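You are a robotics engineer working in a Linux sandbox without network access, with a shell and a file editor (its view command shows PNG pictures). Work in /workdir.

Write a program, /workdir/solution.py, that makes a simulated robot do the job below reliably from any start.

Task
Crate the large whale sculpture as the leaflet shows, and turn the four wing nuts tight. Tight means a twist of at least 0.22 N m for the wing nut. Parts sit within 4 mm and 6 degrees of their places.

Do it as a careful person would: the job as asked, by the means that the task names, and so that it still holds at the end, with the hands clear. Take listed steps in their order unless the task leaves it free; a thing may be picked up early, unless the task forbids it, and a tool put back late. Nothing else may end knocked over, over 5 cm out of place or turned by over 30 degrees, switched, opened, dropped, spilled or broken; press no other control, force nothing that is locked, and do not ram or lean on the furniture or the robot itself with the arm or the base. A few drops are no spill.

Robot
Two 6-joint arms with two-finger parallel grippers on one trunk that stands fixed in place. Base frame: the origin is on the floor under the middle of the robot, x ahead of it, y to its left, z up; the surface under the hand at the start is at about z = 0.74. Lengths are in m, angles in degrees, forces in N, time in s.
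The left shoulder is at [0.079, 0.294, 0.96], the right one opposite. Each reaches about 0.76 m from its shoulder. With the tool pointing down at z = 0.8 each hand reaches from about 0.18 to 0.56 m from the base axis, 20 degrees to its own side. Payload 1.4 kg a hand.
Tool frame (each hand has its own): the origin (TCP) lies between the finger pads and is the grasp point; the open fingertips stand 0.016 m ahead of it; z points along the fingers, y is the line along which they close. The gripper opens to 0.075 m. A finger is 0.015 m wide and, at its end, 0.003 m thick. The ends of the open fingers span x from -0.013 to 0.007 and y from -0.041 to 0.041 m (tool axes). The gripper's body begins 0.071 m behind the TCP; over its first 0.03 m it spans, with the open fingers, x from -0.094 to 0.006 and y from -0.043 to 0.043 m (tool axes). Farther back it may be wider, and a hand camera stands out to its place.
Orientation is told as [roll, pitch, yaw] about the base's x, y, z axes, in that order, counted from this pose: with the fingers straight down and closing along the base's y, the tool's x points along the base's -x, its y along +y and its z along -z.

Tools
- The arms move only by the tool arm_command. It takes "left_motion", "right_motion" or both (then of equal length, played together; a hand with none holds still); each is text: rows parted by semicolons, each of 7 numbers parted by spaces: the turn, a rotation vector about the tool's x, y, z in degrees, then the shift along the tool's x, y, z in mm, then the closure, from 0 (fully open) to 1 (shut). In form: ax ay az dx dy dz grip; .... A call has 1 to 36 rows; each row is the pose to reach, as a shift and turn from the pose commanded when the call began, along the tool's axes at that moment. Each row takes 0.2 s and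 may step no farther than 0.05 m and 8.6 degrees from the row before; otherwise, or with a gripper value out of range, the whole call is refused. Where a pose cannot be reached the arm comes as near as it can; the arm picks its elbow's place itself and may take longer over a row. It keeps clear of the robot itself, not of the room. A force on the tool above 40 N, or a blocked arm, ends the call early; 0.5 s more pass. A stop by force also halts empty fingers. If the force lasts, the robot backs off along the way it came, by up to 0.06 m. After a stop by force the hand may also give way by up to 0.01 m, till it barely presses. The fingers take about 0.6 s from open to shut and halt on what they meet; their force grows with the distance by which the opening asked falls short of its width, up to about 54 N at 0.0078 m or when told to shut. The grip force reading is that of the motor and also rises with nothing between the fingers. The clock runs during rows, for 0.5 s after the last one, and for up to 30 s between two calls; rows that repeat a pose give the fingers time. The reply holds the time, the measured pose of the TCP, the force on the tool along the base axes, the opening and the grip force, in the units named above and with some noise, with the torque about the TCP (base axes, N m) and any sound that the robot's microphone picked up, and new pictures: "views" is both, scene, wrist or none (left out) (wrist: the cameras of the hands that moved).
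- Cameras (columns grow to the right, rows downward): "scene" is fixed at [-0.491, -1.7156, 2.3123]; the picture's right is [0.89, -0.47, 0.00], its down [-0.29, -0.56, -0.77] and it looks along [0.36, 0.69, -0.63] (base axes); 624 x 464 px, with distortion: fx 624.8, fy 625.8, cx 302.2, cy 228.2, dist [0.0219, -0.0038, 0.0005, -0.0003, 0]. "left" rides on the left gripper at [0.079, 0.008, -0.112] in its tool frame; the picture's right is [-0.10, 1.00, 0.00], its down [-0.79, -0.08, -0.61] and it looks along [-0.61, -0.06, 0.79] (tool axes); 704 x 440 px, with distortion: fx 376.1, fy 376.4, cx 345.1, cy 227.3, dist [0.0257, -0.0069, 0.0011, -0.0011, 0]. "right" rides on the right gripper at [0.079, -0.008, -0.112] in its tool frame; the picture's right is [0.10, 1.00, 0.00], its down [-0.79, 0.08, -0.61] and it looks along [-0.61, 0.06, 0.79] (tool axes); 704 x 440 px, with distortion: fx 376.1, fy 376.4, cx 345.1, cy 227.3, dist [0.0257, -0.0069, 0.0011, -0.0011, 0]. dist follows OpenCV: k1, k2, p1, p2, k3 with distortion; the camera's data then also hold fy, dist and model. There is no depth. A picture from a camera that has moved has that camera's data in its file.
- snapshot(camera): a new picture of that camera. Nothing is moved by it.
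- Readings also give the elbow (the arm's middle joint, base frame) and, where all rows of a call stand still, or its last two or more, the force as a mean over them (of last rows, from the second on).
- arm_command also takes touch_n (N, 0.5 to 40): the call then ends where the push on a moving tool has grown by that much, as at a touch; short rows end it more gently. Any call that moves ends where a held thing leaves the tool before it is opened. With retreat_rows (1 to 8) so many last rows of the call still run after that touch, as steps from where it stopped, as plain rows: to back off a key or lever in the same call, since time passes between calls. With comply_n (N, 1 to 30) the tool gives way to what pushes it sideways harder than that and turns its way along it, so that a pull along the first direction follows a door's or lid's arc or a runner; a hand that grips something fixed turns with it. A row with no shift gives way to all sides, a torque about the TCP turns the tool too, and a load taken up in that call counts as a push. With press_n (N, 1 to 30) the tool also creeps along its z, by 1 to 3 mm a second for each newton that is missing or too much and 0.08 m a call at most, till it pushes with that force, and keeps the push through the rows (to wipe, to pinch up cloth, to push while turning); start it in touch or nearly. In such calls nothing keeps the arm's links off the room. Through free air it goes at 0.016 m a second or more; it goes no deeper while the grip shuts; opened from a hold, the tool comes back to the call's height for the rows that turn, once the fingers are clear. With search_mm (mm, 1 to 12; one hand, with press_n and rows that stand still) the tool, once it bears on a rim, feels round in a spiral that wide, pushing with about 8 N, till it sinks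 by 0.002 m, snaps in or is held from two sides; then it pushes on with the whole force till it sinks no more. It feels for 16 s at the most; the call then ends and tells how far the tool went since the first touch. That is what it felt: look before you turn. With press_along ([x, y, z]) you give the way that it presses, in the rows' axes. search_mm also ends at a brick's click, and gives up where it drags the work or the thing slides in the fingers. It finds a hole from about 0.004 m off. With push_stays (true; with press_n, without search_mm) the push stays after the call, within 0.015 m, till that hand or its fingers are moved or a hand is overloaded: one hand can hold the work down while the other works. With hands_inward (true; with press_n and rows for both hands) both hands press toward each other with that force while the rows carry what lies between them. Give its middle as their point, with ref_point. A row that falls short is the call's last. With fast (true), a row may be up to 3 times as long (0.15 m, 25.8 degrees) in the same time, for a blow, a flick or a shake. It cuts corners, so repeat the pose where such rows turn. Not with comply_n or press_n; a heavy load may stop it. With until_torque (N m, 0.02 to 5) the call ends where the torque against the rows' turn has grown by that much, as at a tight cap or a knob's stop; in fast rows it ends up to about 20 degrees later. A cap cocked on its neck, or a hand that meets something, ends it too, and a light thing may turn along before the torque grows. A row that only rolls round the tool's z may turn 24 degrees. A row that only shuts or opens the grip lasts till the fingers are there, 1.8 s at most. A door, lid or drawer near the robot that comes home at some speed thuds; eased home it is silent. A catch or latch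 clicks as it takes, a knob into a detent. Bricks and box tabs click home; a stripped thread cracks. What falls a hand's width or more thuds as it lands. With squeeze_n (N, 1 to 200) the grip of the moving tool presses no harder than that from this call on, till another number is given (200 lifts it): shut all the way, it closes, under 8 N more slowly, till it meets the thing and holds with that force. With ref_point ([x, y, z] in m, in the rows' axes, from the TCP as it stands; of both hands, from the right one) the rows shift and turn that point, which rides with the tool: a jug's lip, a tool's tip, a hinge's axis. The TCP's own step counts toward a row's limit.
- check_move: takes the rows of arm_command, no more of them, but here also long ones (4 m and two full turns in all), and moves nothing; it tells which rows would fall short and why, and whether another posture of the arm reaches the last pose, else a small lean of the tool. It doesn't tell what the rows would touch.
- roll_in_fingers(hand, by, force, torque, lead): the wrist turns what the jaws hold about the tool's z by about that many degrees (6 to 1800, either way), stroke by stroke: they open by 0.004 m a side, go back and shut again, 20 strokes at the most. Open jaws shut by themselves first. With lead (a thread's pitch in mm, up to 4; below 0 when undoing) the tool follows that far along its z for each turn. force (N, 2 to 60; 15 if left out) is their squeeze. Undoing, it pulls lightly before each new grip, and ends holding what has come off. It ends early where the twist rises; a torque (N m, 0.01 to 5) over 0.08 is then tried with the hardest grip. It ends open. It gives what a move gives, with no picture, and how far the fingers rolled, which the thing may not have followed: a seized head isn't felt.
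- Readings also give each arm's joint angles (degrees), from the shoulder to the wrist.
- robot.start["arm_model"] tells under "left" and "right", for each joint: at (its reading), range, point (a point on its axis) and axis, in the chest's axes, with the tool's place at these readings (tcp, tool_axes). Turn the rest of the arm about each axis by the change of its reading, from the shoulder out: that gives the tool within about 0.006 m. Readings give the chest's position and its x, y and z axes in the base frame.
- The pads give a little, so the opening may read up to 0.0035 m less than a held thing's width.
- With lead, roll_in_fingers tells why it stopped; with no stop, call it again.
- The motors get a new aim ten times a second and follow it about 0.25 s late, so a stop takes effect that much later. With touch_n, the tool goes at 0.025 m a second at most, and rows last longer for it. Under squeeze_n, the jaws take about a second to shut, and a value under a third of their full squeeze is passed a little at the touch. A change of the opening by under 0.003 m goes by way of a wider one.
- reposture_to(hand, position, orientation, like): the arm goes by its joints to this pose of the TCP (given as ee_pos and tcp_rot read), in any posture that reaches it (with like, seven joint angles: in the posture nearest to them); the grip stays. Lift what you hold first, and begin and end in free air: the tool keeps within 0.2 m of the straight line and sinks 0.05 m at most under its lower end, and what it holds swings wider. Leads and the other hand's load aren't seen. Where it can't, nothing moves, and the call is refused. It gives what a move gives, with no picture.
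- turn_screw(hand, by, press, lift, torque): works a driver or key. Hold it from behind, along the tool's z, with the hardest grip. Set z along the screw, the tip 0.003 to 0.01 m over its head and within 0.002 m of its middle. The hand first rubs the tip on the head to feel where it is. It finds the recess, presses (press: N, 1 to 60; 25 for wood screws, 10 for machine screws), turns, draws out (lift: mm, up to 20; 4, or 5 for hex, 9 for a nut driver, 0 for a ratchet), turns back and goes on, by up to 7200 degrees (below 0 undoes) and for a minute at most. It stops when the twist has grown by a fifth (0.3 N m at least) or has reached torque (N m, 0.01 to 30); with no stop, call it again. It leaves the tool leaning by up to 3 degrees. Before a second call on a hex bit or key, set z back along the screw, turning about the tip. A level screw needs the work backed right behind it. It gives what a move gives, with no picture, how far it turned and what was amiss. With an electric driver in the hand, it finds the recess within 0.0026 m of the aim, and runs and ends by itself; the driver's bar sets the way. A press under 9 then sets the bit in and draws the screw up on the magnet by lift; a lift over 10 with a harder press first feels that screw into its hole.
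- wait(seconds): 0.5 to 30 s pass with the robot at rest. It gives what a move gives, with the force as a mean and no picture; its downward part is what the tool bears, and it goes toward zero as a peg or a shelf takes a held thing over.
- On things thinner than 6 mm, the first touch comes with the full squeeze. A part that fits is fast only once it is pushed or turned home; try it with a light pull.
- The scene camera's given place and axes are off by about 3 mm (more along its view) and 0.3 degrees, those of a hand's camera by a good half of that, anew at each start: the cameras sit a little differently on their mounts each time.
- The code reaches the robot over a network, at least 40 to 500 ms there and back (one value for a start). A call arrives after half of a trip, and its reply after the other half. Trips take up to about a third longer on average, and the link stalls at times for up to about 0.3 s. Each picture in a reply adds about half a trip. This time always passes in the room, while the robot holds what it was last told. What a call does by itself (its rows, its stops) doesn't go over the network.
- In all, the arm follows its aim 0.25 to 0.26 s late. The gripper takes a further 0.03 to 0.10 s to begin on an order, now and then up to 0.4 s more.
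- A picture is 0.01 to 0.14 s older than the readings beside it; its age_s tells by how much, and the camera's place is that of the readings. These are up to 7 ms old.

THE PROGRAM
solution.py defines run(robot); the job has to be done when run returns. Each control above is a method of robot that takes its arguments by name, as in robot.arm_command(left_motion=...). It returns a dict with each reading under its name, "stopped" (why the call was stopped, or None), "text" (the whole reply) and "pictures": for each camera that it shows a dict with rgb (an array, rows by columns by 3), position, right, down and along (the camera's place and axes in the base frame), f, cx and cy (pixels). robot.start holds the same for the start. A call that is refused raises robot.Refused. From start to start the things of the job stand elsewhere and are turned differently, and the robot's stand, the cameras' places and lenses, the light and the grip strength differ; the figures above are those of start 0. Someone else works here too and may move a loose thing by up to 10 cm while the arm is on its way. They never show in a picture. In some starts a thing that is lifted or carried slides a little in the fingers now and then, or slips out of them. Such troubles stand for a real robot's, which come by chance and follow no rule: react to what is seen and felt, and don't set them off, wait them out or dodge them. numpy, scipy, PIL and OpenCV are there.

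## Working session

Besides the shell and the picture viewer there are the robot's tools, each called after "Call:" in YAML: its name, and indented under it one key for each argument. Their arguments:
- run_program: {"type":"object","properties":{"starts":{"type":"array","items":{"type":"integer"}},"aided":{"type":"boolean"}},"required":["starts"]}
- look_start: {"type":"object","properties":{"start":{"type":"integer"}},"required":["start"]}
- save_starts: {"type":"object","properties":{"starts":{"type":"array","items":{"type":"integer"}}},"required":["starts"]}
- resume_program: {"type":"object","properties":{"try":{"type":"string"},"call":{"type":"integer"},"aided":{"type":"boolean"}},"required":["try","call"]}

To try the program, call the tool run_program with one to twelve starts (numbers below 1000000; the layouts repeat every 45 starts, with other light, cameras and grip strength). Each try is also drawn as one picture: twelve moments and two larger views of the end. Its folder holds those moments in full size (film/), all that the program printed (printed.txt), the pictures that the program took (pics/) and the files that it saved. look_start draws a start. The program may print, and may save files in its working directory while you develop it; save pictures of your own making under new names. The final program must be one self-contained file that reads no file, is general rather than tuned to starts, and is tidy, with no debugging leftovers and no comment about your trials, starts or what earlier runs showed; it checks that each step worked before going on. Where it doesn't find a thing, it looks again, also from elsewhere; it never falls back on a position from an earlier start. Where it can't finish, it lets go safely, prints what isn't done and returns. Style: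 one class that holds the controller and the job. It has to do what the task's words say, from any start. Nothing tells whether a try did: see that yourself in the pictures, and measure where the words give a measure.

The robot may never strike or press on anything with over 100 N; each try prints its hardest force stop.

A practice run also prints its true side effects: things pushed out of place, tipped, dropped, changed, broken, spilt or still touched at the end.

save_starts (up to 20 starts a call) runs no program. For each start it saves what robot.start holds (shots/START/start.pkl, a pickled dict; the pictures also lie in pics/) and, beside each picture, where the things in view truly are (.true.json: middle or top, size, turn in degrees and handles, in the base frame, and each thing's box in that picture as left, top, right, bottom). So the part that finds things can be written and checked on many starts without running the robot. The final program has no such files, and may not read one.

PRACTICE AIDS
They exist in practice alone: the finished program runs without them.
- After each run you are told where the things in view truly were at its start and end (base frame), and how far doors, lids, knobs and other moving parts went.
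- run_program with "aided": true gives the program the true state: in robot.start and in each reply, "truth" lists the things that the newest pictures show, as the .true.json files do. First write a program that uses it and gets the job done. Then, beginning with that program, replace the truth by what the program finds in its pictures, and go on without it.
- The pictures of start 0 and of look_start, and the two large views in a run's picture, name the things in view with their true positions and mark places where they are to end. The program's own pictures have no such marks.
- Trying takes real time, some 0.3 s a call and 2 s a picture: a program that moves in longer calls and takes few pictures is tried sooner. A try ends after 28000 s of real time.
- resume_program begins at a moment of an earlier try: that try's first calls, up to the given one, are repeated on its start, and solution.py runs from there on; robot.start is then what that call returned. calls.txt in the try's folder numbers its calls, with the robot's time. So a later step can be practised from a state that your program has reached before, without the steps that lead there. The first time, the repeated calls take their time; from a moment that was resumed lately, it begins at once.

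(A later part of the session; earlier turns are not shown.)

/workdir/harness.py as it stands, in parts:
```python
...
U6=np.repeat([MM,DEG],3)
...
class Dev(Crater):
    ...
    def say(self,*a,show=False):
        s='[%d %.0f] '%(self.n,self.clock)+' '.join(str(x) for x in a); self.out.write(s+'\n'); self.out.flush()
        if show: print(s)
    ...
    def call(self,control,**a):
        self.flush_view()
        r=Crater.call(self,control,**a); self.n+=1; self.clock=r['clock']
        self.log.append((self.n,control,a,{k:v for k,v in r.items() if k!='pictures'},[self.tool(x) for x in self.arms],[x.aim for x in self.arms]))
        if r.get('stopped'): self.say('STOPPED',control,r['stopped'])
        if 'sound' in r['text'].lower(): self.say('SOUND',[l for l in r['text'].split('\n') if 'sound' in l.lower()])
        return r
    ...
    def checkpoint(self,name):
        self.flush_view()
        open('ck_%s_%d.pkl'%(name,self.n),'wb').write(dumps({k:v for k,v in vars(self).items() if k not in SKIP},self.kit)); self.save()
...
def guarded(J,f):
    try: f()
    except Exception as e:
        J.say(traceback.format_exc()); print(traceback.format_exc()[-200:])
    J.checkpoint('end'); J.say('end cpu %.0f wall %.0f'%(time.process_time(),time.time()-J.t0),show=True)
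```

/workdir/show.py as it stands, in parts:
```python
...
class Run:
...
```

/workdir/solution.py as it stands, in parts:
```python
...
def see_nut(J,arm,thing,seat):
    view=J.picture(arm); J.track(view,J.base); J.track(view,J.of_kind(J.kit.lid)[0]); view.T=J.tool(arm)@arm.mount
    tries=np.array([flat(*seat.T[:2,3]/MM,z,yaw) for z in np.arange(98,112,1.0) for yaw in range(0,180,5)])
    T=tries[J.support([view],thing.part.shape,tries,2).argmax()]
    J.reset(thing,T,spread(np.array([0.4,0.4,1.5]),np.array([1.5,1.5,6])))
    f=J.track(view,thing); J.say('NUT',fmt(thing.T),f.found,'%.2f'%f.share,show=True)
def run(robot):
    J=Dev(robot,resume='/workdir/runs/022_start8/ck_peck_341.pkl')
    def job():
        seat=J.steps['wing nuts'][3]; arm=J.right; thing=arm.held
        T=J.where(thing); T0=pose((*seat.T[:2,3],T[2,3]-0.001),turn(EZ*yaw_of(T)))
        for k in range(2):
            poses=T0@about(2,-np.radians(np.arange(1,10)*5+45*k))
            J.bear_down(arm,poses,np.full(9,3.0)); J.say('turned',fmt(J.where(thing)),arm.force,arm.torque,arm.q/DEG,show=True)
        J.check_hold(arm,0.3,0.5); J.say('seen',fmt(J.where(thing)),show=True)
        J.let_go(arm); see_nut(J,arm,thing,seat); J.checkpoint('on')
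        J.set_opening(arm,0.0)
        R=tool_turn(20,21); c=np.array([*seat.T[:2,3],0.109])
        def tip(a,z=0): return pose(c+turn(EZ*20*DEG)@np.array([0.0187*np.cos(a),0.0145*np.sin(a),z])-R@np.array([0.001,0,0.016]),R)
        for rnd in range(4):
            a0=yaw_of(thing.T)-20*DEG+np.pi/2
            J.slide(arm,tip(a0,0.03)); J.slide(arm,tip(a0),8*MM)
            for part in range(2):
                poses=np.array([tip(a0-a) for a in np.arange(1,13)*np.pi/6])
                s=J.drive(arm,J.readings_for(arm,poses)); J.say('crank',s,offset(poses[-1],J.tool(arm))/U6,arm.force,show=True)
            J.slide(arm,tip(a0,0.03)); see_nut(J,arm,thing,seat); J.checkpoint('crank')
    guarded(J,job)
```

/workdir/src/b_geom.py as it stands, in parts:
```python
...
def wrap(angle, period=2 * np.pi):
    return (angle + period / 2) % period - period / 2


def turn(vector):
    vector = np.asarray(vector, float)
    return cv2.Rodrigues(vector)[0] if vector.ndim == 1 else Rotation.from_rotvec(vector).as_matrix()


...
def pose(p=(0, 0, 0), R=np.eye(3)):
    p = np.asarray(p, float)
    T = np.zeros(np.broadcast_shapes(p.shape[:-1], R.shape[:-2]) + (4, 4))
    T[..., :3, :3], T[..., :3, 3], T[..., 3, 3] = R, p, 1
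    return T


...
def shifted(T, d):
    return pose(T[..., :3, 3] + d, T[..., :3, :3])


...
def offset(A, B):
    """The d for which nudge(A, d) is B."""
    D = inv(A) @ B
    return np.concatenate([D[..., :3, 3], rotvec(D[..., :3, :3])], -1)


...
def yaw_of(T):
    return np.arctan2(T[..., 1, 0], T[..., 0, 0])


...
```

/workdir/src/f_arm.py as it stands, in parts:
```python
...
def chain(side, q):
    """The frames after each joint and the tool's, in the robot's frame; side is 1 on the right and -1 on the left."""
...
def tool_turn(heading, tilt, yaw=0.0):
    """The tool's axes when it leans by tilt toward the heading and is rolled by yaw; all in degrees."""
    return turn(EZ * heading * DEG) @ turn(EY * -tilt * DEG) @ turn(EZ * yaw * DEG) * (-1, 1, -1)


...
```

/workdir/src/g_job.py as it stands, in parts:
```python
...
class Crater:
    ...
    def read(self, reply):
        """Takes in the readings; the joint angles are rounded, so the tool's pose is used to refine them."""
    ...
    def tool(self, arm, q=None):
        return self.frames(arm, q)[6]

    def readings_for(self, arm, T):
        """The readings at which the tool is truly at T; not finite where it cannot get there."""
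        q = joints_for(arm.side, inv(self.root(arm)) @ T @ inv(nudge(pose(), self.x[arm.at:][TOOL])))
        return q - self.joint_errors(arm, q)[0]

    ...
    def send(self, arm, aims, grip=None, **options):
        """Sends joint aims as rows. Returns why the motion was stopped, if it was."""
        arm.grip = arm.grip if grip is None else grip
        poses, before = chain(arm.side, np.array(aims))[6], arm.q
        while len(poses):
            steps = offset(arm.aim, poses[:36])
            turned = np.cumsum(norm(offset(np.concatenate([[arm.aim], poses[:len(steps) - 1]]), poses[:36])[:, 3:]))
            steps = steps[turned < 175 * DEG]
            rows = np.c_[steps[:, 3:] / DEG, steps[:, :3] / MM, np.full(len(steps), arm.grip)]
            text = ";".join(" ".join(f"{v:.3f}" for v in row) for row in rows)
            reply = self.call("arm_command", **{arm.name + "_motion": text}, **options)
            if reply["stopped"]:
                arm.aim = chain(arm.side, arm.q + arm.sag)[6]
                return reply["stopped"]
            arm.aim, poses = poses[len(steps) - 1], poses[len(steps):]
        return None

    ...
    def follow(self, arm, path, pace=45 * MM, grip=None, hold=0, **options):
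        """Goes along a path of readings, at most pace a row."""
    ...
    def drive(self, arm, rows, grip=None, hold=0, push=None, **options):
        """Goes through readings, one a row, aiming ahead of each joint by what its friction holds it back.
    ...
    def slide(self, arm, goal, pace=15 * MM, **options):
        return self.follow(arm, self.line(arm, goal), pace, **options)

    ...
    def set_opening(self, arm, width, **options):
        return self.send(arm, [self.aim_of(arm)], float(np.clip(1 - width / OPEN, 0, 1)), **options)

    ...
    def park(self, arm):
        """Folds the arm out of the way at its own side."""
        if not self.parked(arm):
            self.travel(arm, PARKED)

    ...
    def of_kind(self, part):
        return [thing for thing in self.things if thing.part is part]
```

```bash
cd /workdir; python show.py 023_start8 344-372 3 2 230,60,460,230; grep -i sound runs/023_start8/trace.txt
```

```text
(no output)
```

View /workdir/tmp/a.png

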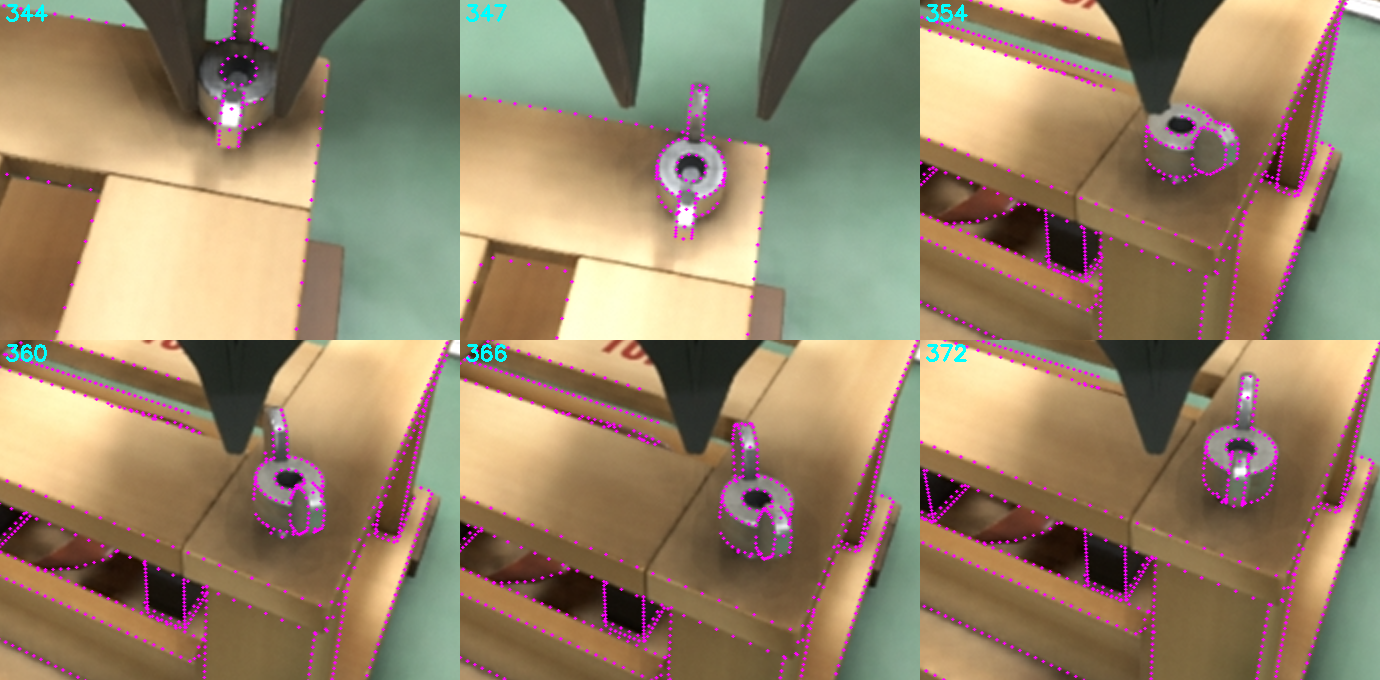

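```bash
cd /workdir; python - <<'E'
s=open('solution.py').read()
a=s.index('def run(robot)')
s=s[:a]+'''def run(robot):
    J=Dev(robot,resume='/workdir/runs/023_start8/ck_on_347.pkl')
    def job():
        seat=J.steps['wing nuts'][3]; arm=J.right; thing=J.of_kind(J.kit.nut)[2]
        J.set_opening(arm,0.0)
        R=tool_turn(20,21); c=np.array([*seat.T[:2,3],0.111])
        def tip(a,z=0): return pose(c+turn(EZ*20*DEG)@np.array([0.017*np.cos(a),0.0135*np.sin(a),z])-R@np.array([0.001,0,0.016]),R)
        a0=yaw_of(thing.T)-20*DEG+np.pi/2
        J.slide(arm,tip(a0,0.03)); see_nut(J,arm,thing,seat); J.slide(arm,tip(a0),8*MM)
        for part in range(9):
            poses=np.array([tip(a0-a) for a in (np.arange(1,4)+3*part)*np.pi/9])
            s=J.drive(arm,J.readings_for(arm,poses)); J.say('crank',s,offset(poses[-1],J.tool(arm))/U6,arm.force,show=True)
            see_nut(J,arm,thing,seat)
    guarded(J,job)
'''
open('solution.py','w').write(s)
E
```

```text
(no output)
```

Call:
resume_program:
  try: "023_start8"
  call: 347

```text
start 8: the program ran to its end; ended at 691 s after 22 calls; force stops 0; side effects: crate nut is still touched; picture: runs/024_start8/film.png
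truly, at the start (base frame, m): foam cradle middle [0.561, 0.03, 0.758], turned 168.0 degrees; foam cradle middle [0.53, -0.169, 0.758], turned 77.0 degrees; large whale sculpture middle [0.601, 0.342, 0.761], turned -160.0 degrees; corner post middle [0.434, -0.201, 0.787], turned -114.0 degrees; corner post middle [0.34, -0.238, 0.787], turned 93.0 degrees; corner post middle [0.579, -0.341, 0.787], turned -77.0 degrees; corner post middle [0.61, -0.145, 0.787], turned 56.0 degrees; long slat middle [0.323, 0.275, 0.768], turned 0.0 degrees; long slat middle [0.323, 0.241, 0.768], turned 0.0 degrees; long slat middle [0.323, 0.207, 0.768], turned 0.0 degrees; long slat middle [0.323, 0.173, 0.768], turned 0.0 degrees; short slat middle [0.411, 0.459, 0.768], turned -5.0 degrees; short slat middle [0.408, 0.425, 0.768], turned -5.0 degrees; short slat middle [0.406, 0.392, 0.768], turned -5.0 degrees; short slat middle [0.403, 0.358, 0.768], turned -5.0 degrees; crate lid middle [0.369, -0.463, 0.756], turned -179.0 degrees
truly, at the end (base frame, m): foam cradle middle [0.409, -0.077, 0.779], turned -180.0 degrees; foam cradle middle [0.409, 0.009, 0.779], turned 0.0 degrees; large whale sculpture middle [0.409, -0.014, 0.801], turned -90.0 degrees; corner post middle [0.345, 0.105, 0.808], turned -90.0 degrees; corner post middle [0.347, -0.132, 0.808], turned 0.0 degrees; corner post middle [0.473, -0.13, 0.808], turned 91.0 degrees; corner post middle [0.471, 0.106, 0.808], turned 179.0 degrees; long slat middle [0.322, 0.275, 0.768], turned 0.0 degrees; long slat middle [0.323, 0.241, 0.768], turned 0.0 degrees; long slat middle [0.346, -0.014, 0.788], turned -90.0 degrees; long slat middle [0.323, 0.173, 0.768], turned 0.0 degrees; short slat middle [0.411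, 0.459, 0.768], turned -5.0 degrees; short slat middle [0.408, 0.425, 0.768], turned -5.0 degrees; short slat middle [0.406, 0.392, 0.768], turned -5.0 degrees; short slat middle [0.403, 0.358, 0.768], turned -5.0 degrees; crate lid middle [0.409, -0.012, 0.872], turned -90.0 degrees
resumed /workdir/runs/023_start8/ck_on_347.pkl 651.0 651.0
[350 661] NUT (-63.0 -117.9 106.1|-0.8 0.6 93.6) True 0.85
[352 665] crank None [ 5.85 -2.51 -0.62  0.35  1.23 -0.08] [-1.1 -2.4 -0.5]
[353 666] NUT (-63.0 -117.9 105.8|-0.4 0.0 96.5) True 0.84
[354 668] crank None [18.29 -0.2  -5.61  0.35  3.77 -0.56] [-6.4 -2.6  2.8]
[355 669] NUT (-63.0 -118.0 105.9|-0.7 -0.3 91.0) True 0.90
[356 671] crank None [21.04 11.45 -7.31 -2.83  4.89 -0.29] [-6.   1.9  0.9]
[357 672] NUT (-63.0 -118.0 106.2|-0.2 0.0 80.6) True 0.90
[358 674] crank None [10.61 19.71 -3.23 -5.48  3.1  -0.17] [-4.3  6.4  3.3]
[359 675] NUT (-63.0 -118.0 105.4|-0.4 -0.5 78.9) True 0.85
[360 677] crank None [-3.9  16.49  2.94 -5.57 -0.19  0.24] [-0.5  5.1 -2. ]
[361 678] NUT (-62.9 -118.3 105.8|-0.9 -1.0 78.7) True 0.86
[362 680] crank None [ 0.8  -8.71 -0.37  0.75  0.56 -0.14] [-2.2  0.1 -0.4]
[363 681] NUT (-63.0 -118.0 98.0|0.0 0.0 175.0) False 0.40
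[364 683] crank None [10.07 -8.66 -1.23  1.87  1.65 -0.14] [-3.1 -2.4 -0.2]
[365 684] NUT (-63.0 -117.9 105.5|0.5 0.6 77.6) True 0.88
[366 686] crank None [23.71 -7.11 -7.08  1.44  5.26 -1.08] [-7.  -2.4  2.5]
[367 687] NUT (-63.0 -118.0 105.2|0.1 0.1 79.9) True 0.92
[368 689] crank None [27.23  5.07 -9.4  -1.54  6.65 -0.68] [-6.6  0.8  3.9]
[369 690] NUT (-63.1 -117.9 104.7|0.5 0.3 85.2) True 0.77
[369 690] end cpu 6 wall 58
```

```bash
cd /workdir; python show.py 024_start8 348-400 4 1.5 230,80,460,250 raw
```

```text
(no output)
```

View /workdir/tmp/a.png

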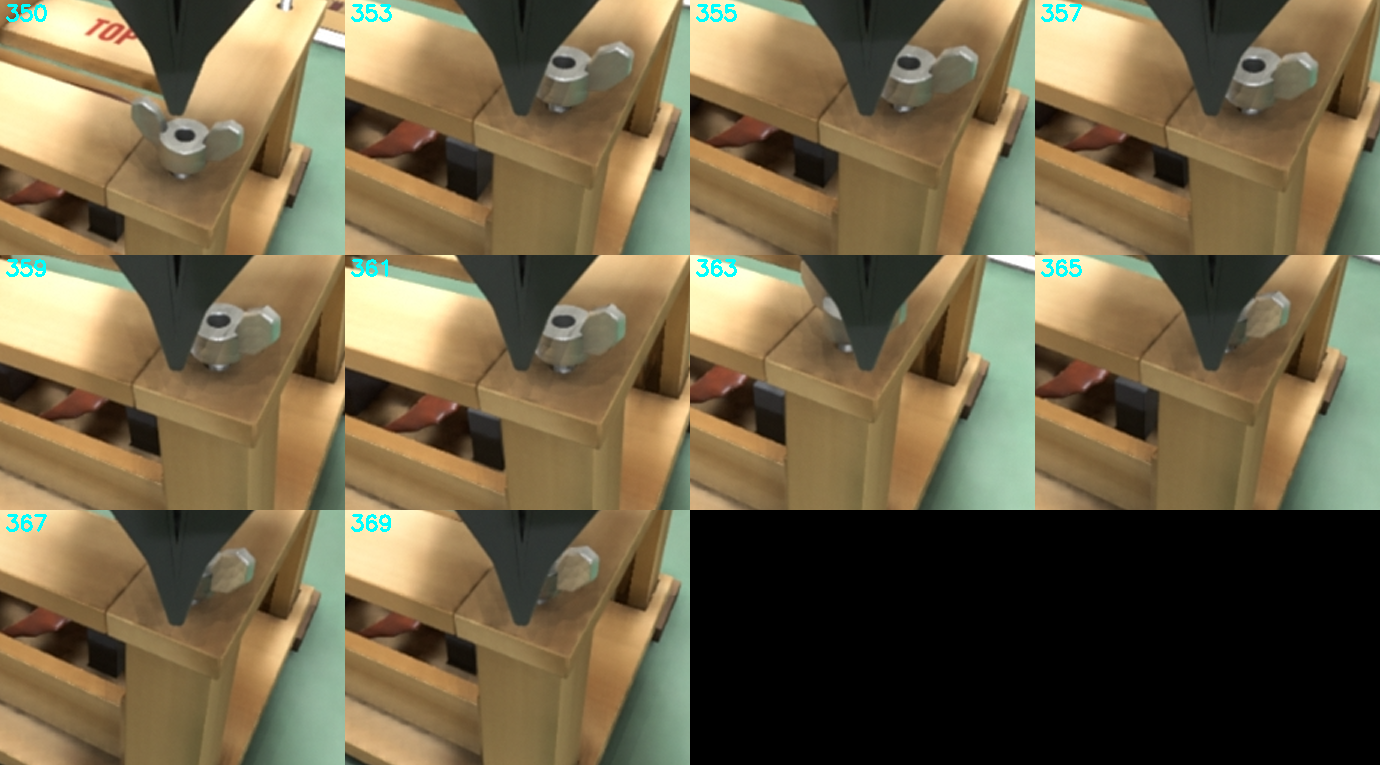

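```bash
cd /workdir; python - <<'E'
s=open('solution.py').read()
a=s.index('def run(robot)')
s=s[:a]+'''def run(robot):
    J=Dev(robot,resume='/workdir/runs/023_start8/ck_on_347.pkl')
    def job():
        seat=J.steps['wing nuts'][3]; arm=J.right; thing=J.of_kind(J.kit.nut)[2]
        for k in range(8):
            y=wrap(yaw_of(thing.T)-90*DEG,np.pi)/DEG+90
            def tool(y,z=0): return pose((*seat.T[:2,3],thing.T[2,3]+z+0.0185),tool_turn(y,0))@pose((-0.001,0,0))
            J.follow(arm,J.readings_for(arm,np.array([tool(a,0.035) for a in np.linspace(np.degrees(yaw_of(J.tool(arm)*(-1,1,-1,1))),y,10)])),grip=1-0.028/OPEN)
            see_nut(J,arm,thing,seat)
            J.slide(arm,tool(y),8*MM); J.set_opening(arm,0.0); J.say('grip',arm.width,show=True)
            total=min(180,(115*DEG-arm.q[5])/DEG-5)
            for part in range(3):
                poses=np.array([tool(y-a) for a in (np.arange(1,9)/8+part)*total/3])
                s=J.drive(arm,J.readings_for(arm,poses),push=np.array([0,0,-2.0,0,0,0]))
                J.say('turn %.0f'%total,s,offset(poses[-1],J.tool(arm))/U6,arm.force,arm.torque,show=True)
            J.set_opening(arm,0.026); J.slide(arm,shifted(J.tool(arm),EZ*0.035)); see_nut(J,arm,thing,seat); J.checkpoint('stroke')
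    guarded(J,job)
'''
open('solution.py','w').write(s)
E
```

```text
(no output)
```

Call:
resume_program:
  try: "023_start8"
  call: 347

```text
start 8: the program ran to its end; ended at 842 s after 81 calls; force stops 0; side effects: none; picture: runs/025_start8/film.png
truly, at the start (base frame, m): foam cradle middle [0.561, 0.03, 0.758], turned 168.0 degrees; foam cradle middle [0.53, -0.169, 0.758], turned 77.0 degrees; large whale sculpture middle [0.601, 0.342, 0.761], turned -160.0 degrees; corner post middle [0.434, -0.201, 0.787], turned -114.0 degrees; corner post middle [0.34, -0.238, 0.787], turned 93.0 degrees; corner post middle [0.579, -0.341, 0.787], turned -77.0 degrees; corner post middle [0.61, -0.145, 0.787], turned 56.0 degrees; long slat middle [0.323, 0.275, 0.768], turned 0.0 degrees; long slat middle [0.323, 0.241, 0.768], turned 0.0 degrees; long slat middle [0.323, 0.207, 0.768], turned 0.0 degrees; long slat middle [0.323, 0.173, 0.768], turned 0.0 degrees; short slat middle [0.411, 0.459, 0.768], turned -5.0 degrees; short slat middle [0.408, 0.425, 0.768], turned -5.0 degrees; short slat middle [0.406, 0.392, 0.768], turned -5.0 degrees; short slat middle [0.403, 0.358, 0.768], turned -5.0 degrees; crate lid middle [0.369, -0.463, 0.756], turned -179.0 degrees
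truly, at the end (base frame, m): foam cradle middle [0.409, -0.077, 0.779], turned -180.0 degrees; large whale sculpture middle [0.409, -0.014, 0.801], turned -90.0 degrees; corner post middle [0.345, 0.106, 0.808], turned -90.0 degrees; corner post middle [0.345, -0.131, 0.808], turned 0.0 degrees; corner post middle [0.471, -0.13, 0.808], turned 91.0 degrees; long slat middle [0.322, 0.275, 0.768], turned 0.0 degrees; long slat middle [0.323, 0.241, 0.768], turned 0.0 degrees; long slat middle [0.345, -0.013, 0.788], turned -90.0 degrees; long slat middle [0.323, 0.173, 0.768], turned 0.0 degrees; short slat middle [0.411, 0.459, 0.768], turned -5.0 degrees; short slat middle [0.408, 0.425, 0.768], turned -5.0 degrees; short slat middle [0.406, 0.392, 0.768], turned -5.0 degrees; short slat middle [0.403, 0.358, 0.768], turned -5.0 degrees; crate lid middle [0.409, -0.012, 0.872], turned -90.0 degrees; wing nut middle [0.276, 0.114, 0.749], turned -109.0 degrees; wing nut middle [0.574, -0.008, 0.749], turned -179.0 degrees
.31  -2.63 -22.03   1.45   0.97 -15.43] [2.2 0.9 0.2] [-0.06  0.01  0.03]
[375 716] turn 177 None [ -6.04  -0.56 -21.98   1.94  -0.76 -15.88] [2.4 1.2 1.1] [0.03 0.04 0.02]
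[378 720] NUT (-63.1 -118.3 103.8|1.1 -0.5 93.8) True 0.88
[380 728] NUT (-63.1 -118.1 106.4|-0.7 -0.1 93.7) True 0.87
[382 733] grip 0.0001
[383 736] turn 176 None [  4.35  -2.49 -21.71  -0.02   1.89 -15.87] [-1.3 -0.7 -1. ] [0.02 0.   0.02]
[384 738] turn 176 None [ -5.51  -4.28 -23.2    1.24   0.99 -15.6 ] [1.9 1.5 0.2] [0.01 0.06 0.03]
[385 740] turn 176 None [ -5.13  -0.56 -22.89   1.96  -0.62 -15.86] [2.  0.8 0.5] [-0.01  0.05  0.02]
[388 745] NUT (-63.1 -118.3 104.3|1.1 0.1 93.6) True 0.91
[390 752] NUT (-63.1 -118.2 106.9|-0.5 -0.1 93.8) True 0.86
[392 757] grip 0.0002
[393 760] turn 176 None [  3.42  -4.06 -21.52   0.01   1.69 -15.66] [-1.6 -1.2 -0.2] [0.04 0.   0.02]
[394 762] turn 176 None [ -4.66  -3.12 -22.05   1.24   1.01 -15.67] [ 1.1  0.5 -0.1] [ 0.01 -0.04  0.03]
[395 765] turn 176 None [ -5.71  -2.26 -22.03   2.02  -0.66 -15.81] [ 2.3  1.1 -0.2] [0.   0.01 0.02]
[398 769] NUT (-63.1 -118.1 104.7|0.3 -0.0 93.7) True 0.90
[400 776] NUT (-63.1 -118.2 106.7|-0.8 0.2 93.7) True 0.88
[402 782] grip 0.0001
[403 784] turn 177 None [  3.12  -3.3  -20.2   -0.03   1.96 -15.84] [-2.5 -2.7 -0.2] [ 0.   -0.04  0.  ]
[404 787] turn 177 None [ -4.55  -4.29 -22.89   1.32   1.05 -15.63] [1.4 0.5 0.4] [0.01 0.02 0.  ]
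[405 789] turn 177 None [ -5.22  -0.31 -22.65   1.99  -0.73 -15.84] [2.7 1.9 0.1] [0.01 0.01 0.03]
[408 793] NUT (-63.0 -118.1 104.1|0.2 -0.1 93.7) True 0.89
[410 801] NUT (-63.1 -118.2 107.0|-0.6 -0.2 93.6) True 0.89
[412 806] grip 0.0
[413 808] turn 177 None [  2.69  -3.78 -20.79   0.04   1.76 -15.7 ] [-2.  -1.2 -0.5] [-0.01 -0.04  0.  ]
[414 811] turn 177 None [ -4.83  -2.48 -22.25   1.26   1.14 -15.64] [ 1.1  1.  -0.1] [-0.04  0.    0.01]
[415 813] turn 177 None [ -5.54  -1.55 -22.53   2.02  -0.62 -16.02] [ 1.7  0.4 -0.3] [-0.04  0.03  0.04]
[418 817] NUT (-63.0 -118.1 104.1|0.4 -0.2 93.6) True 0.91
[420 825] NUT (-63.1 -118.1 106.7|-0.5 -0.0 93.7) True 0.87
[422 830] grip 0.0001
[423 833] turn 177 None [  4.48  -3.16 -21.74  -0.04   1.63 -15.6 ] [-2.9 -1.5 -0.2] [ 0.01 -0.01  0.02]
[424 835] turn 177 None [ -5.44  -2.59 -22.82   1.13   0.97 -15.52] [1.2 0.9 0. ] [ 0.   -0.03  0.03]
[425 838] turn 177 None [ -6.11  -1.3  -22.35   2.12  -0.63 -15.86] [0.  0.5 0.5] [-0.04 -0.01  0.03]
[428 842] NUT (-63.0 -118.1 104.0|0.3 -0.2 93.6) True 0.91
[428 842] end cpu 7 wall 149
```

```bash
cd /workdir; python t_c.py 025_start8 348-366; python - <<'E'
from show import *
R=Run('025_start8')
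for e in R.log[:8]:
    print(e[0],e[3]['stopped'],e[2].get('right_motion','').count(';')+1,[l for l in e[3]['text'].split('\n') if not l.startswith(('left_','right_','chest','clock'))])
E
```

```text
349 r  3 q [ 37.  17.  96.  62.  88. -37.] dq [-0.01  0.01 -0.02  0.04 -0.05 -0.01] lead [  1.49  -2.37   2.73  -0.78  -0.02 -13.85] p [ -63.48 -118.1   160.1 ] F [ 2.   0.9 -0.2]
350 r  1 q [ 37.  17.  96.  62.  88. -37.] dq [0. 0. 0. 0. 0. 0.] lead [  1.49  -2.37   2.73  -0.78  -0.02 -13.85] p [ -63.48 -118.1   160.1 ] F [1.1 1.5 0.6]
351 r  9 q [ 37.  17.  97.  62.  88. -27.] dq [-0.1  -0.    0.18 -0.37 -0.09  9.99] lead [  3.    -2.11   9.82  -8.27   0.15 -25.3 ] p [ -69.47 -115.62  158.78] F [-0.3 -0.1 -0.2]
352 r  1 q [ 37.  17.  97.  62.  88. -27.] dq [ 0.27  0.   -0.02 -0.18  0.3   0.08] lead [  2.73  -2.11   9.84  -8.09  -0.15 -25.39] p [ -69.07 -114.73  158.84] F [ 0.7  0.4 -0.5]
353 r  8 q [ 37.  17.  97.  62.  88. -27.] dq [ 0.01 -0.01  0.01  0.01 -0.    0.  ] lead [-2.05  3.66  3.83 -7.58 -0.26 16.28] p [ -69.16 -114.73  158.84] F [2.  0.2 0.6]
354 r  8 q [31. 18. 95. 62. 88. 13.] dq [-5.54  0.59 -1.96  0.36 -0.07 39.91] lead [-2.07  1.36  7.29 -8.52  0.14 16.61] p [ -69.27 -113.61  163.62] F [-1.1  0.6 -1.2]
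355 r  8 q [26. 15. 99. 61. 88. 53.] dq [-5.38 -2.98  4.29 -0.9   0.54 40.79] lead [-1.03 -0.73  9.94 -9.14  0.37 17.55] p [ -67.06 -116.67  162.28] F [1.3 1.1 1. ]
356 r  1 q [26. 15. 99. 61. 88. 53.] dq [-0.08 -0.02  0.02 -0.01  0.03  0.  ] lead [-0.95 -0.71  9.92 -9.13  0.33 17.55] p [ -66.85 -117.14  162.3 ] F [ 1.  -0.1  0.2]
357 r  6 q [28. 14. 83. 76. 88. 36.] dq [  2.61  -0.83 -16.3   15.43  -0.11 -17.6 ] lead [-1.39 -2.   10.49 -8.6   0.47 16.3 ] p [ -72.41 -116.66  237.26] F [-0.5 -0.6 -2.5]
358 r  1 q [28. 14. 83. 76. 88. 36.] dq [-0.   -0.04  0.02 -0.03 -0.04  0.  ] lead [-1.39 -1.96 10.47 -8.57  0.5  16.3 ] p [ -72.43 -116.56  237.36] F [ 0.2  0.1 -0.6]
359 r 19 q [ 38.  10.  96.  68.  87. -67.] dq [   9.64   -3.53   13.38   -8.38   -0.78 -103.08] lead [-0.71  2.9   4.94 -8.22  0.28 17.01] p [ -62.72 -121.96  198.5 ] F [1.6 0.8 0.5]
360 r  1 q [ 38.  10.  96.  68.  87. -67.] dq [ 0.01 -0.01  0.01  0.01 -0.    0.01] lead [-0.72  2.91  4.93 -8.23  0.28 17.  ] p [ -62.81 -121.96  198.5 ] F [1.1 2.  1.1]
361 r 13 q [ 38.  14. 104.  60.  89. -67.] dq [ 0.19  3.29  7.51 -8.01  1.51 -0.12] lead [-0.78  5.48  2.92 -7.6  -0.6  17.8 ] p [ -62.43 -126.71  150.17] F [-0.1  0.4  0.2]
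362 r  1 q [ 38.  14. 104.  60.  89. -67.] dq [ 0.12  0.01  0.03 -0.17  0.29  0.51] lead [-0.9   5.46  2.9  -7.43 -0.88 17.28] p [ -62.19 -126.55  150.18] F [0.9 0.3 0.5]
363 r  8 q [ 33.  21.  94.  62.  88. -13.] dq [-5.31  7.49 -9.09  2.1  -0.85 53.67] lead [-2.35  3.09  5.4  -7.77 -0.95 16.35] p [ -62.17 -122.51  146.96] F [0.7 0.5 1.2]
364 r  8 q [26. 20. 96. 61. 88. 39.] dq [-7.42 -0.93  1.29 -0.47 -0.02 51.85] lead [-1.9  -0.47  9.45 -8.79 -0.57 16.79] p [ -59.27 -123.95  146.56] F [-0.1  0.7 -0.1]
365 r  8 q [ 22.  12. 106.  60.  88.  94.] dq [-3.45 -8.25 10.32 -1.51  0.1  55.19] lead [ 0.28 -1.07 10.37 -9.28 -0.65 18.83] p [ -62.78 -125.09  147.2 ] F [0.4 0.  0.4]
366 r  1 q [ 22.  12. 106.  60.  88.  94.] dq [-0.08 -0.01 -0.01  0.01  0.   -0.04] lead [ 0.35 -1.05 10.38 -9.29 -0.65 18.87] p [ -62.6  -125.46  147.29] F [0.7 0.4 0.6]
348 None 26 ["right joints allow a turn about the tool's z of: [160.0, 0.0]"]
349 None 3 ['right hand out of reach, approached as far as the arm can: row 1 (row 1: the arm would meet the other arm; short by 0.0 m and 7.0 degrees)', "right joints allow a turn about the tool's z of: [160.0, 0.0]"]
350 None 1 ["right joints allow a turn about the tool's z of: [160.0, 0.0]"]
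351 None 9 ['right hand out of reach, approached as far as the arm can: row 4 (row 4: the arm would meet the other arm; short by 0.008 m and 3.0 degrees)', "right joints allow a turn about the tool's z of: [150.0, 0.0]"]
352 None 1 ["right joints allow a turn about the tool's z of: [150.0, 0.0]"]
353 None 8 ['right hand out of reach, approached as far as the arm can: row 1 (row 1: the arm would meet the other arm; short by 0.011 m and 5.0 degrees)', "right joints allow a turn about the tool's z of: [150.0, 0.0]"]
354 None 8 ["right joints allow a turn about the tool's z of: [110.0, -50.0]"]
355 None 8 ["right joints allow a turn about the tool's z of: [60.0, -100.0]"]
```

```bash
cd /workdir; python - <<'E'
p='src/g_job.py'; s=open(p).read()
s=s.replace('''            if reply["stopped"]:
                arm.aim = chain(arm.side, arm.q + arm.sag)[6]
                return reply["stopped"]
''','''            stopped = reply["stopped"] or ("out of reach" in reply["text"] and "it fell short")
            if stopped:
                arm.aim = chain(arm.side, arm.q + arm.sag)[6]
                return stopped
''')
open(p,'w').write(s)
p='harness.py'; s=open(p).read()
s=s.replace('''        if 'sound' in r''','''        if 'out of reach' in r['text']: self.say('SHORT',[l for l in r['text'].split('\\n') if 'out of reach' in l])
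        if 'sound' in r''')
open(p,'w').write(s)
s=open('solution.py').read()
s=s.replace("        for k in range(8):\n","        J.park(J.left)\n        for k in range(6):\n")
open('solution.py','w').write(s)
E
```

```text
(no output)
```

Call:
resume_program:
  try: "023_start8"
  call: 347

```text
start 8: the program ran to its end; ended at 803 s after 67 calls; force stops 0; side effects: none; picture: runs/026_start8/film.png
truly, at the start (base frame, m): foam cradle middle [0.561, 0.03, 0.758], turned 168.0 degrees; foam cradle middle [0.53, -0.169, 0.758], turned 77.0 degrees; large whale sculpture middle [0.601, 0.342, 0.761], turned -160.0 degrees; corner post middle [0.434, -0.201, 0.787], turned -114.0 degrees; corner post middle [0.34, -0.238, 0.787], turned 93.0 degrees; corner post middle [0.579, -0.341, 0.787], turned -77.0 degrees; corner post middle [0.61, -0.145, 0.787], turned 56.0 degrees; long slat middle [0.323, 0.275, 0.768], turned 0.0 degrees; long slat middle [0.323, 0.241, 0.768], turned 0.0 degrees; long slat middle [0.323, 0.207, 0.768], turned 0.0 degrees; long slat middle [0.323, 0.173, 0.768], turned 0.0 degrees; short slat middle [0.411, 0.459, 0.768], turned -5.0 degrees; short slat middle [0.408, 0.425, 0.768], turned -5.0 degrees; short slat middle [0.406, 0.392, 0.768], turned -5.0 degrees; short slat middle [0.403, 0.358, 0.768], turned -5.0 degrees; crate lid middle [0.369, -0.463, 0.756], turned -179.0 degrees
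truly, at the end (base frame, m): large whale sculpture middle [0.409, -0.014, 0.801], turned -90.0 degrees; corner post middle [0.345, 0.105, 0.808], turned -90.0 degrees; corner post middle [0.346, -0.131, 0.808], turned 0.0 degrees; corner post middle [0.472, -0.131, 0.808], turned 90.0 degrees; long slat middle [0.322, 0.275, 0.768], turned 0.0 degrees; long slat middle [0.323, 0.241, 0.768], turned 0.0 degrees; long slat middle [0.346, -0.014, 0.788], turned -90.0 degrees; long slat middle [0.323, 0.173, 0.768], turned 0.0 degrees; short slat middle [0.411, 0.459, 0.768], turned -5.0 degrees; short slat middle [0.408, 0.425, 0.768], turned -5.0 degrees; short slat middle [0.406, 0.392, 0.768], turned -5.0 degrees; short slat middle [0.403, 0.358, 0.768], turned -5.0 degrees; crate lid middle [0.409, -0.012, 0.872], turned -90.0 degrees; wing nut middle [0.276, 0.114, 0.749], turned -109.0 degrees; wing nut middle [0.346, -0.131, 0.878], turned 114.0 degrees; crate pallet middle [0.409, -0.013, 0.808], turned -90.0 degrees
.24  0.27 -0.73] [-1.9 -1.7  0.7] [ 0.1  -0.01  0.06]
[355 674] turn 161 None [ 0.65 -0.26 -0.61  0.12  0.19 -0.3 ] [ 0.3 -0.2  1.3] [-0.07  0.03  0.02]
[356 676] turn 161 None [-0.13 -0.48 -0.49 -0.05 -0.12 -0.46] [0.8 1.1 2.9] [ 0.   -0.13  0.02]
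[359 680] NUT (-63.1 -118.1 104.9|0.2 -0.4 113.4) True 0.92
[362 689] NUT (-63.1 -118.0 105.9|-0.6 0.1 113.1) True 0.90
[364 693] grip 0.0146
[365 695] turn 179 None [ 0.6   0.89 -0.62  0.22  0.21 -0.38] [-2.4 -1.1  2.4] [0.02 0.04 0.07]
[366 698] turn 179 None [ 0.38 -0.07 -1.09 -0.    0.04  0.09] [1.  2.2 3.2] [-0.12 -0.12  0.03]
[367 700] turn 179 None [-0.51 -0.06 -0.89  0.1  -0.21 -0.2 ] [1.3 1.9 3.7] [0.03 0.04 0.05]
[370 704] NUT (-63.1 -118.1 104.7|0.1 -0.3 114.1) True 0.93
[373 713] NUT (-63.1 -118.0 105.5|-0.6 -0.3 113.8) True 0.90
[375 717] grip 0.0149
[376 720] turn 180 None [ 0.93  0.74  1.72  0.08  0.11 -0.49] [-1.9 -1.3  0.5] [ 0.08 -0.01  0.01]
[377 722] turn 180 None [ 0.32 -0.58  1.08  0.05  0.07  0.19] [1.2 1.3 1.4] [-0.11  0.02  0.06]
[378 725] turn 180 None [-0.52 -0.34  1.45 -0.08 -0.09 -0.09] [1.2 1.7 1.5] [-0.09  0.07  0.09]
[381 729] NUT (-63.1 -118.3 103.6|0.5 -0.8 114.4) True 0.91
[384 738] NUT (-63.1 -118.1 105.2|-0.4 0.1 113.7) True 0.91
[386 742] grip 0.0147
[387 744] turn 180 None [ 0.26  0.14 -1.35  0.36  0.07 -0.31] [-0.9  1.5  3.9] [-0.1  -0.13  0.04]
[388 747] turn 180 None [-0.33 -0.4  -1.9   0.12 -0.37  0.16] [1.3 1.1 2.7] [0.02 0.11 0.09]
[389 750] turn 180 None [-0.56  0.02 -1.69 -0.12 -0.16 -0.1 ] [0.1 0.8 3. ] [ 0.06 -0.12  0.05]
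[392 753] NUT (-63.1 -118.2 103.1|0.3 -1.6 113.9) True 0.90
[395 762] NUT (-63.0 -118.1 104.5|-0.2 -0.2 113.9) True 0.91
[397 766] grip 0.0148
[398 769] turn 180 None [ 1.15  0.49  0.99  0.21  0.15 -0.43] [-0.6 -1.   0.6] [0.03 0.26 0.08]
[399 772] turn 180 None [ 0.06 -0.29  0.8  -0.01  0.19  0.04] [ 1.7 -0.1  2.2] [-0.09 -0.13  0.08]
[400 774] turn 180 None [-0.81 -0.79  1.28 -0.05 -0.21  0.13] [-0.7  1.3  1.5] [-0.01 -0.01  0.05]
[403 778] NUT (-63.2 -118.2 102.8|0.6 -1.0 113.5) True 0.87
[406 787] NUT (-63.0 -118.1 104.2|-0.5 -0.1 113.5) True 0.94
[408 791] grip 0.0149
[409 794] turn 180 None [ 0.29 -0.01 -0.36  0.03  0.08 -0.43] [-1.   1.3  4.4] [-0.06  0.04  0.1 ]
[410 796] turn 180 None [-0.44 -0.85 -0.64 -0.02 -0.25 -0.01] [3.  2.3 3.1] [-0.06  0.2   0.08]
[411 799] turn 180 None [-1.2  -0.4  -0.69 -0.18 -0.1  -0.13] [2.2 1.8 1.3] [-0.15  0.02  0.04]
[414 803] NUT (-63.2 -118.2 102.7|0.3 -0.5 113.9) True 0.92
[414 803] end cpu 6 wall 226
```

```bash
cd /workdir; grep -v track runs/026_start8/trace.txt
```

```text
[351 664] NUT (-63.2 -118.1 106.3|-0.6 -0.1 93.9) True 0.91
[353 669] grip 0.0147
[354 671] turn 161 None [ 0.78  0.78 -0.4   0.24  0.27 -0.73] [-1.9 -1.7  0.7] [ 0.1  -0.01  0.06]
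[355 674] turn 161 None [ 0.65 -0.26 -0.61  0.12  0.19 -0.3 ] [ 0.3 -0.2  1.3] [-0.07  0.03  0.02]
[356 676] turn 161 None [-0.13 -0.48 -0.49 -0.05 -0.12 -0.46] [0.8 1.1 2.9] [ 0.   -0.13  0.02]
[359 680] NUT (-63.1 -118.1 104.9|0.2 -0.4 113.4) True 0.92
[362 689] NUT (-63.1 -118.0 105.9|-0.6 0.1 113.1) True 0.90
[364 693] grip 0.0146
[365 695] turn 179 None [ 0.6   0.89 -0.62  0.22  0.21 -0.38] [-2.4 -1.1  2.4] [0.02 0.04 0.07]
[366 698] turn 179 None [ 0.38 -0.07 -1.09 -0.    0.04  0.09] [1.  2.2 3.2] [-0.12 -0.12  0.03]
[367 700] turn 179 None [-0.51 -0.06 -0.89  0.1  -0.21 -0.2 ] [1.3 1.9 3.7] [0.03 0.04 0.05]
[370 704] NUT (-63.1 -118.1 104.7|0.1 -0.3 114.1) True 0.93
[373 713] NUT (-63.1 -118.0 105.5|-0.6 -0.3 113.8) True 0.90
[375 717] grip 0.0149
[376 720] turn 180 None [ 0.93  0.74  1.72  0.08  0.11 -0.49] [-1.9 -1.3  0.5] [ 0.08 -0.01  0.01]
[377 722] turn 180 None [ 0.32 -0.58  1.08  0.05  0.07  0.19] [1.2 1.3 1.4] [-0.11  0.02  0.06]
[378 725] turn 180 None [-0.52 -0.34  1.45 -0.08 -0.09 -0.09] [1.2 1.7 1.5] [-0.09  0.07  0.09]
[381 729] NUT (-63.1 -118.3 103.6|0.5 -0.8 114.4) True 0.91
[384 738] NUT (-63.1 -118.1 105.2|-0.4 0.1 113.7) True 0.91
[386 742] grip 0.0147
[387 744] turn 180 None [ 0.26  0.14 -1.35  0.36  0.07 -0.31] [-0.9  1.5  3.9] [-0.1  -0.13  0.04]
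[388 747] turn 180 None [-0.33 -0.4  -1.9   0.12 -0.37  0.16] [1.3 1.1 2.7] [0.02 0.11 0.09]
[389 750] turn 180 None [-0.56  0.02 -1.69 -0.12 -0.16 -0.1 ] [0.1 0.8 3. ] [ 0.06 -0.12  0.05]
[392 753] NUT (-63.1 -118.2 103.1|0.3 -1.6 113.9) True 0.90
[395 762] NUT (-63.0 -118.1 104.5|-0.2 -0.2 113.9) True 0.91
[397 766] grip 0.0148
[398 769] turn 180 None [ 1.15  0.49  0.99  0.21  0.15 -0.43] [-0.6 -1.   0.6] [0.03 0.26 0.08]
[399 772] turn 180 None [ 0.06 -0.29  0.8  -0.01  0.19  0.04] [ 1.7 -0.1  2.2] [-0.09 -0.13  0.08]
[400 774] turn 180 None [-0.81 -0.79  1.28 -0.05 -0.21  0.13] [-0.7  1.3  1.5] [-0.01 -0.01  0.05]
[403 778] NUT (-63.2 -118.2 102.8|0.6 -1.0 113.5) True 0.87
[406 787] NUT (-63.0 -118.1 104.2|-0.5 -0.1 113.5) True 0.94
[408 791] grip 0.0149
[409 794] turn 180 None [ 0.29 -0.01 -0.36  0.03  0.08 -0.43] [-1.   1.3  4.4] [-0.06  0.04  0.1 ]
[410 796] turn 180 None [-0.44 -0.85 -0.64 -0.02 -0.25 -0.01] [3.  2.3 3.1] [-0.06  0.2   0.08]
[411 799] turn 180 None [-1.2  -0.4  -0.69 -0.18 -0.1  -0.13] [2.2 1.8 1.3] [-0.15  0.02  0.04]
[414 803] NUT (-63.2 -118.2 102.7|0.3 -0.5 113.9) True 0.92
[414 803] end cpu 6 wall 226
```

```bash
cd /workdir; ls runs/026_start8/*.pkl; python - <<'E'
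s=open('solution.py').read()
a=s.index('def run(robot)')
s=s[:a]+'''def run(robot):
    J=Dev(robot,resume='/workdir/runs/026_start8/ck_end_414.pkl')
    def job():
        seat=J.steps['wing nuts'][3]; arm=J.right; thing=J.of_kind(J.kit.nut)[2]
        J.set_opening(arm,0.0)
        R=tool_turn(20,21); c=np.array([*seat.T[:2,3],0.1035+0.0105])
        def tip(a,z=0): return pose(c+turn(EZ*20*DEG)@np.array([0.016*np.cos(a),0.0145*np.sin(a),z])-R@np.array([0.001,0,0.016]),R)
        a0=yaw_of(thing.T)-20*DEG+np.pi/2
        J.slide(arm,tip(a0,0.03)); see_nut(J,arm,thing,seat); J.slide(arm,tip(a0),8*MM); J.checkpoint('down')
        for part in range(9):
            poses=np.array([tip(a0-a) for a in (np.arange(1,4)+3*part)*np.pi/9])
            s=J.drive(arm,J.readings_for(arm,poses)); J.say('crank %.0f'%((a0/DEG+20-60*(part+1))%180),s,offset(poses[-1],J.tool(arm))/U6,arm.force,show=True)
            see_nut(J,arm,thing,seat)
    guarded(J,job)
'''
open('solution.py','w').write(s)
E
```

```text
runs/026_start8/ck_end_414.pkl
runs/026_start8/ck_stroke_359.pkl
runs/026_start8/ck_stroke_370.pkl
runs/026_start8/ck_stroke_381.pkl
runs/026_start8/ck_stroke_392.pkl
runs/026_start8/ck_stroke_403.pkl
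runs/026_start8/ck_stroke_414.pkl
runs/026_start8/log.pkl
```

Call:
resume_program:
  try: "026_start8"
  call: 414

```text
start 8: the program ran to its end; ended at 844 s after 23 calls; force stops 0; side effects: crate nut is still touched; picture: runs/027_start8/film.png
truly, at the start (base frame, m): foam cradle middle [0.561, 0.03, 0.758], turned 168.0 degrees; foam cradle middle [0.53, -0.169, 0.758], turned 77.0 degrees; large whale sculpture middle [0.601, 0.342, 0.761], turned -160.0 degrees; corner post middle [0.434, -0.201, 0.787], turned -114.0 degrees; corner post middle [0.34, -0.238, 0.787], turned 93.0 degrees; corner post middle [0.579, -0.341, 0.787], turned -77.0 degrees; corner post middle [0.61, -0.145, 0.787], turned 56.0 degrees; long slat middle [0.323, 0.275, 0.768], turned 0.0 degrees; long slat middle [0.323, 0.241, 0.768], turned 0.0 degrees; long slat middle [0.323, 0.207, 0.768], turned 0.0 degrees; long slat middle [0.323, 0.173, 0.768], turned 0.0 degrees; short slat middle [0.411, 0.459, 0.768], turned -5.0 degrees; short slat middle [0.408, 0.425, 0.768], turned -5.0 degrees; short slat middle [0.406, 0.392, 0.768], turned -5.0 degrees; short slat middle [0.403, 0.358, 0.768], turned -5.0 degrees; crate lid middle [0.369, -0.463, 0.756], turned -179.0 degrees
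truly, at the end (base frame, m): foam cradle middle [0.41, -0.076, 0.779], turned 180.0 degrees; foam cradle middle [0.41, 0.011, 0.779], turned 0.0 degrees; large whale sculpture middle [0.41, -0.013, 0.801], turned -90.0 degrees; corner post middle [0.346, 0.106, 0.808], turned -90.0 degrees; corner post middle [0.346, -0.13, 0.808], turned 0.0 degrees; corner post middle [0.472, -0.129, 0.808], turned 90.0 degrees; corner post middle [0.473, 0.106, 0.808], turned 179.0 degrees; long slat middle [0.322, 0.275, 0.768], turned 0.0 degrees; long slat middle [0.323, 0.241, 0.768], turned 0.0 degrees; long slat middle [0.346, -0.012, 0.788], turned -90.0 degrees; long slat middle [0.323, 0.173, 0.768], turned 0.0 degrees; short slat middle [0.411, 0.459, 0.768], turned -5.0 degrees; short slat middle [0.408, 0.425, 0.768], turned -5.0 degrees; short slat middle [0.406, 0.392, 0.768], turned -5.0 degrees; short slat middle [0.403, 0.358, 0.768], turned -5.0 degrees; crate lid middle [0.41, -0.011, 0.872], turned -90.0 degrees
resumed /workdir/runs/026_start8/ck_end_414.pkl 803.0 803.0
[417 812] NUT (-63.0 -118.0 103.5|-1.3 -0.1 113.9) True 0.90
[419 816] crank 144 None [ 4.6  -0.25  0.42  0.09  0.27  0.03] [-0.3 -1.5 -0.8]
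[420 817] NUT (-63.0 -118.0 103.0|-0.8 0.0 114.8) True 0.95
[421 819] crank 84 None [12.98 -0.73 -3.66  0.66  3.05 -0.42] [-5.7 -2.2  0.9]
[422 820] NUT (-63.1 -118.1 103.2|-2.5 -0.5 97.9) True 0.89
[423 822] crank 24 None [15.03  6.65 -3.92 -1.66  3.37 -0.47] [-6.  -0.9  3. ]
[424 823] NUT (-63.1 -118.2 103.4|-0.8 -0.8 58.7) True 0.88
[425 825] crank 144 None [ 7.57 17.43 -2.33 -4.39  2.49  0.06] [-4.1  5.8  0.6]
[426 826] NUT (-62.9 -118.2 103.2|0.0 -1.1 50.3) True 0.80
[427 828] crank 84 None [-9.57 -6.17  0.72  0.8  -2.09  0.86] [-0.5 -0.5 -0.8]
[429 831] NUT (-63.1 -118.0 103.3|1.1 -0.3 42.0) True 0.83
[430 833] crank 24 None [-2.45 -9.65  0.53  2.12 -0.43 -0.44] [ 1.6 -0.4  0. ]
[431 834] NUT (-63.0 -118.0 102.9|-0.2 -0.2 42.3) True 0.78
[432 836] crank 144 None [  5.65 -14.63  -2.02   3.2    1.18  -0.33] [-1.2 -4.5  1.2]
[433 837] NUT (-63.0 -118.0 98.0|0.0 0.0 170.0) False 0.49
[434 839] crank 84 None [15.29 -9.37 -3.41  2.24  3.37 -0.53] [-4.3 -5.   3.7]
[435 840] NUT (-63.0 -117.7 104.3|0.4 -0.4 160.4) True 0.80
[436 842] crank 24 None [23.73 -0.2  -6.53  0.1   5.11 -0.64] [-6.3 -4.   5.3]
[437 843] NUT (-63.0 -118.0 103.2|-0.0 -0.3 162.0) True 0.69
[437 843] end cpu 6 wall 72
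```

```bash
cd /workdir; python show.py 027_start8 348-500 4 1.5 230,80,460,250 raw
```

```text
(no output)
```

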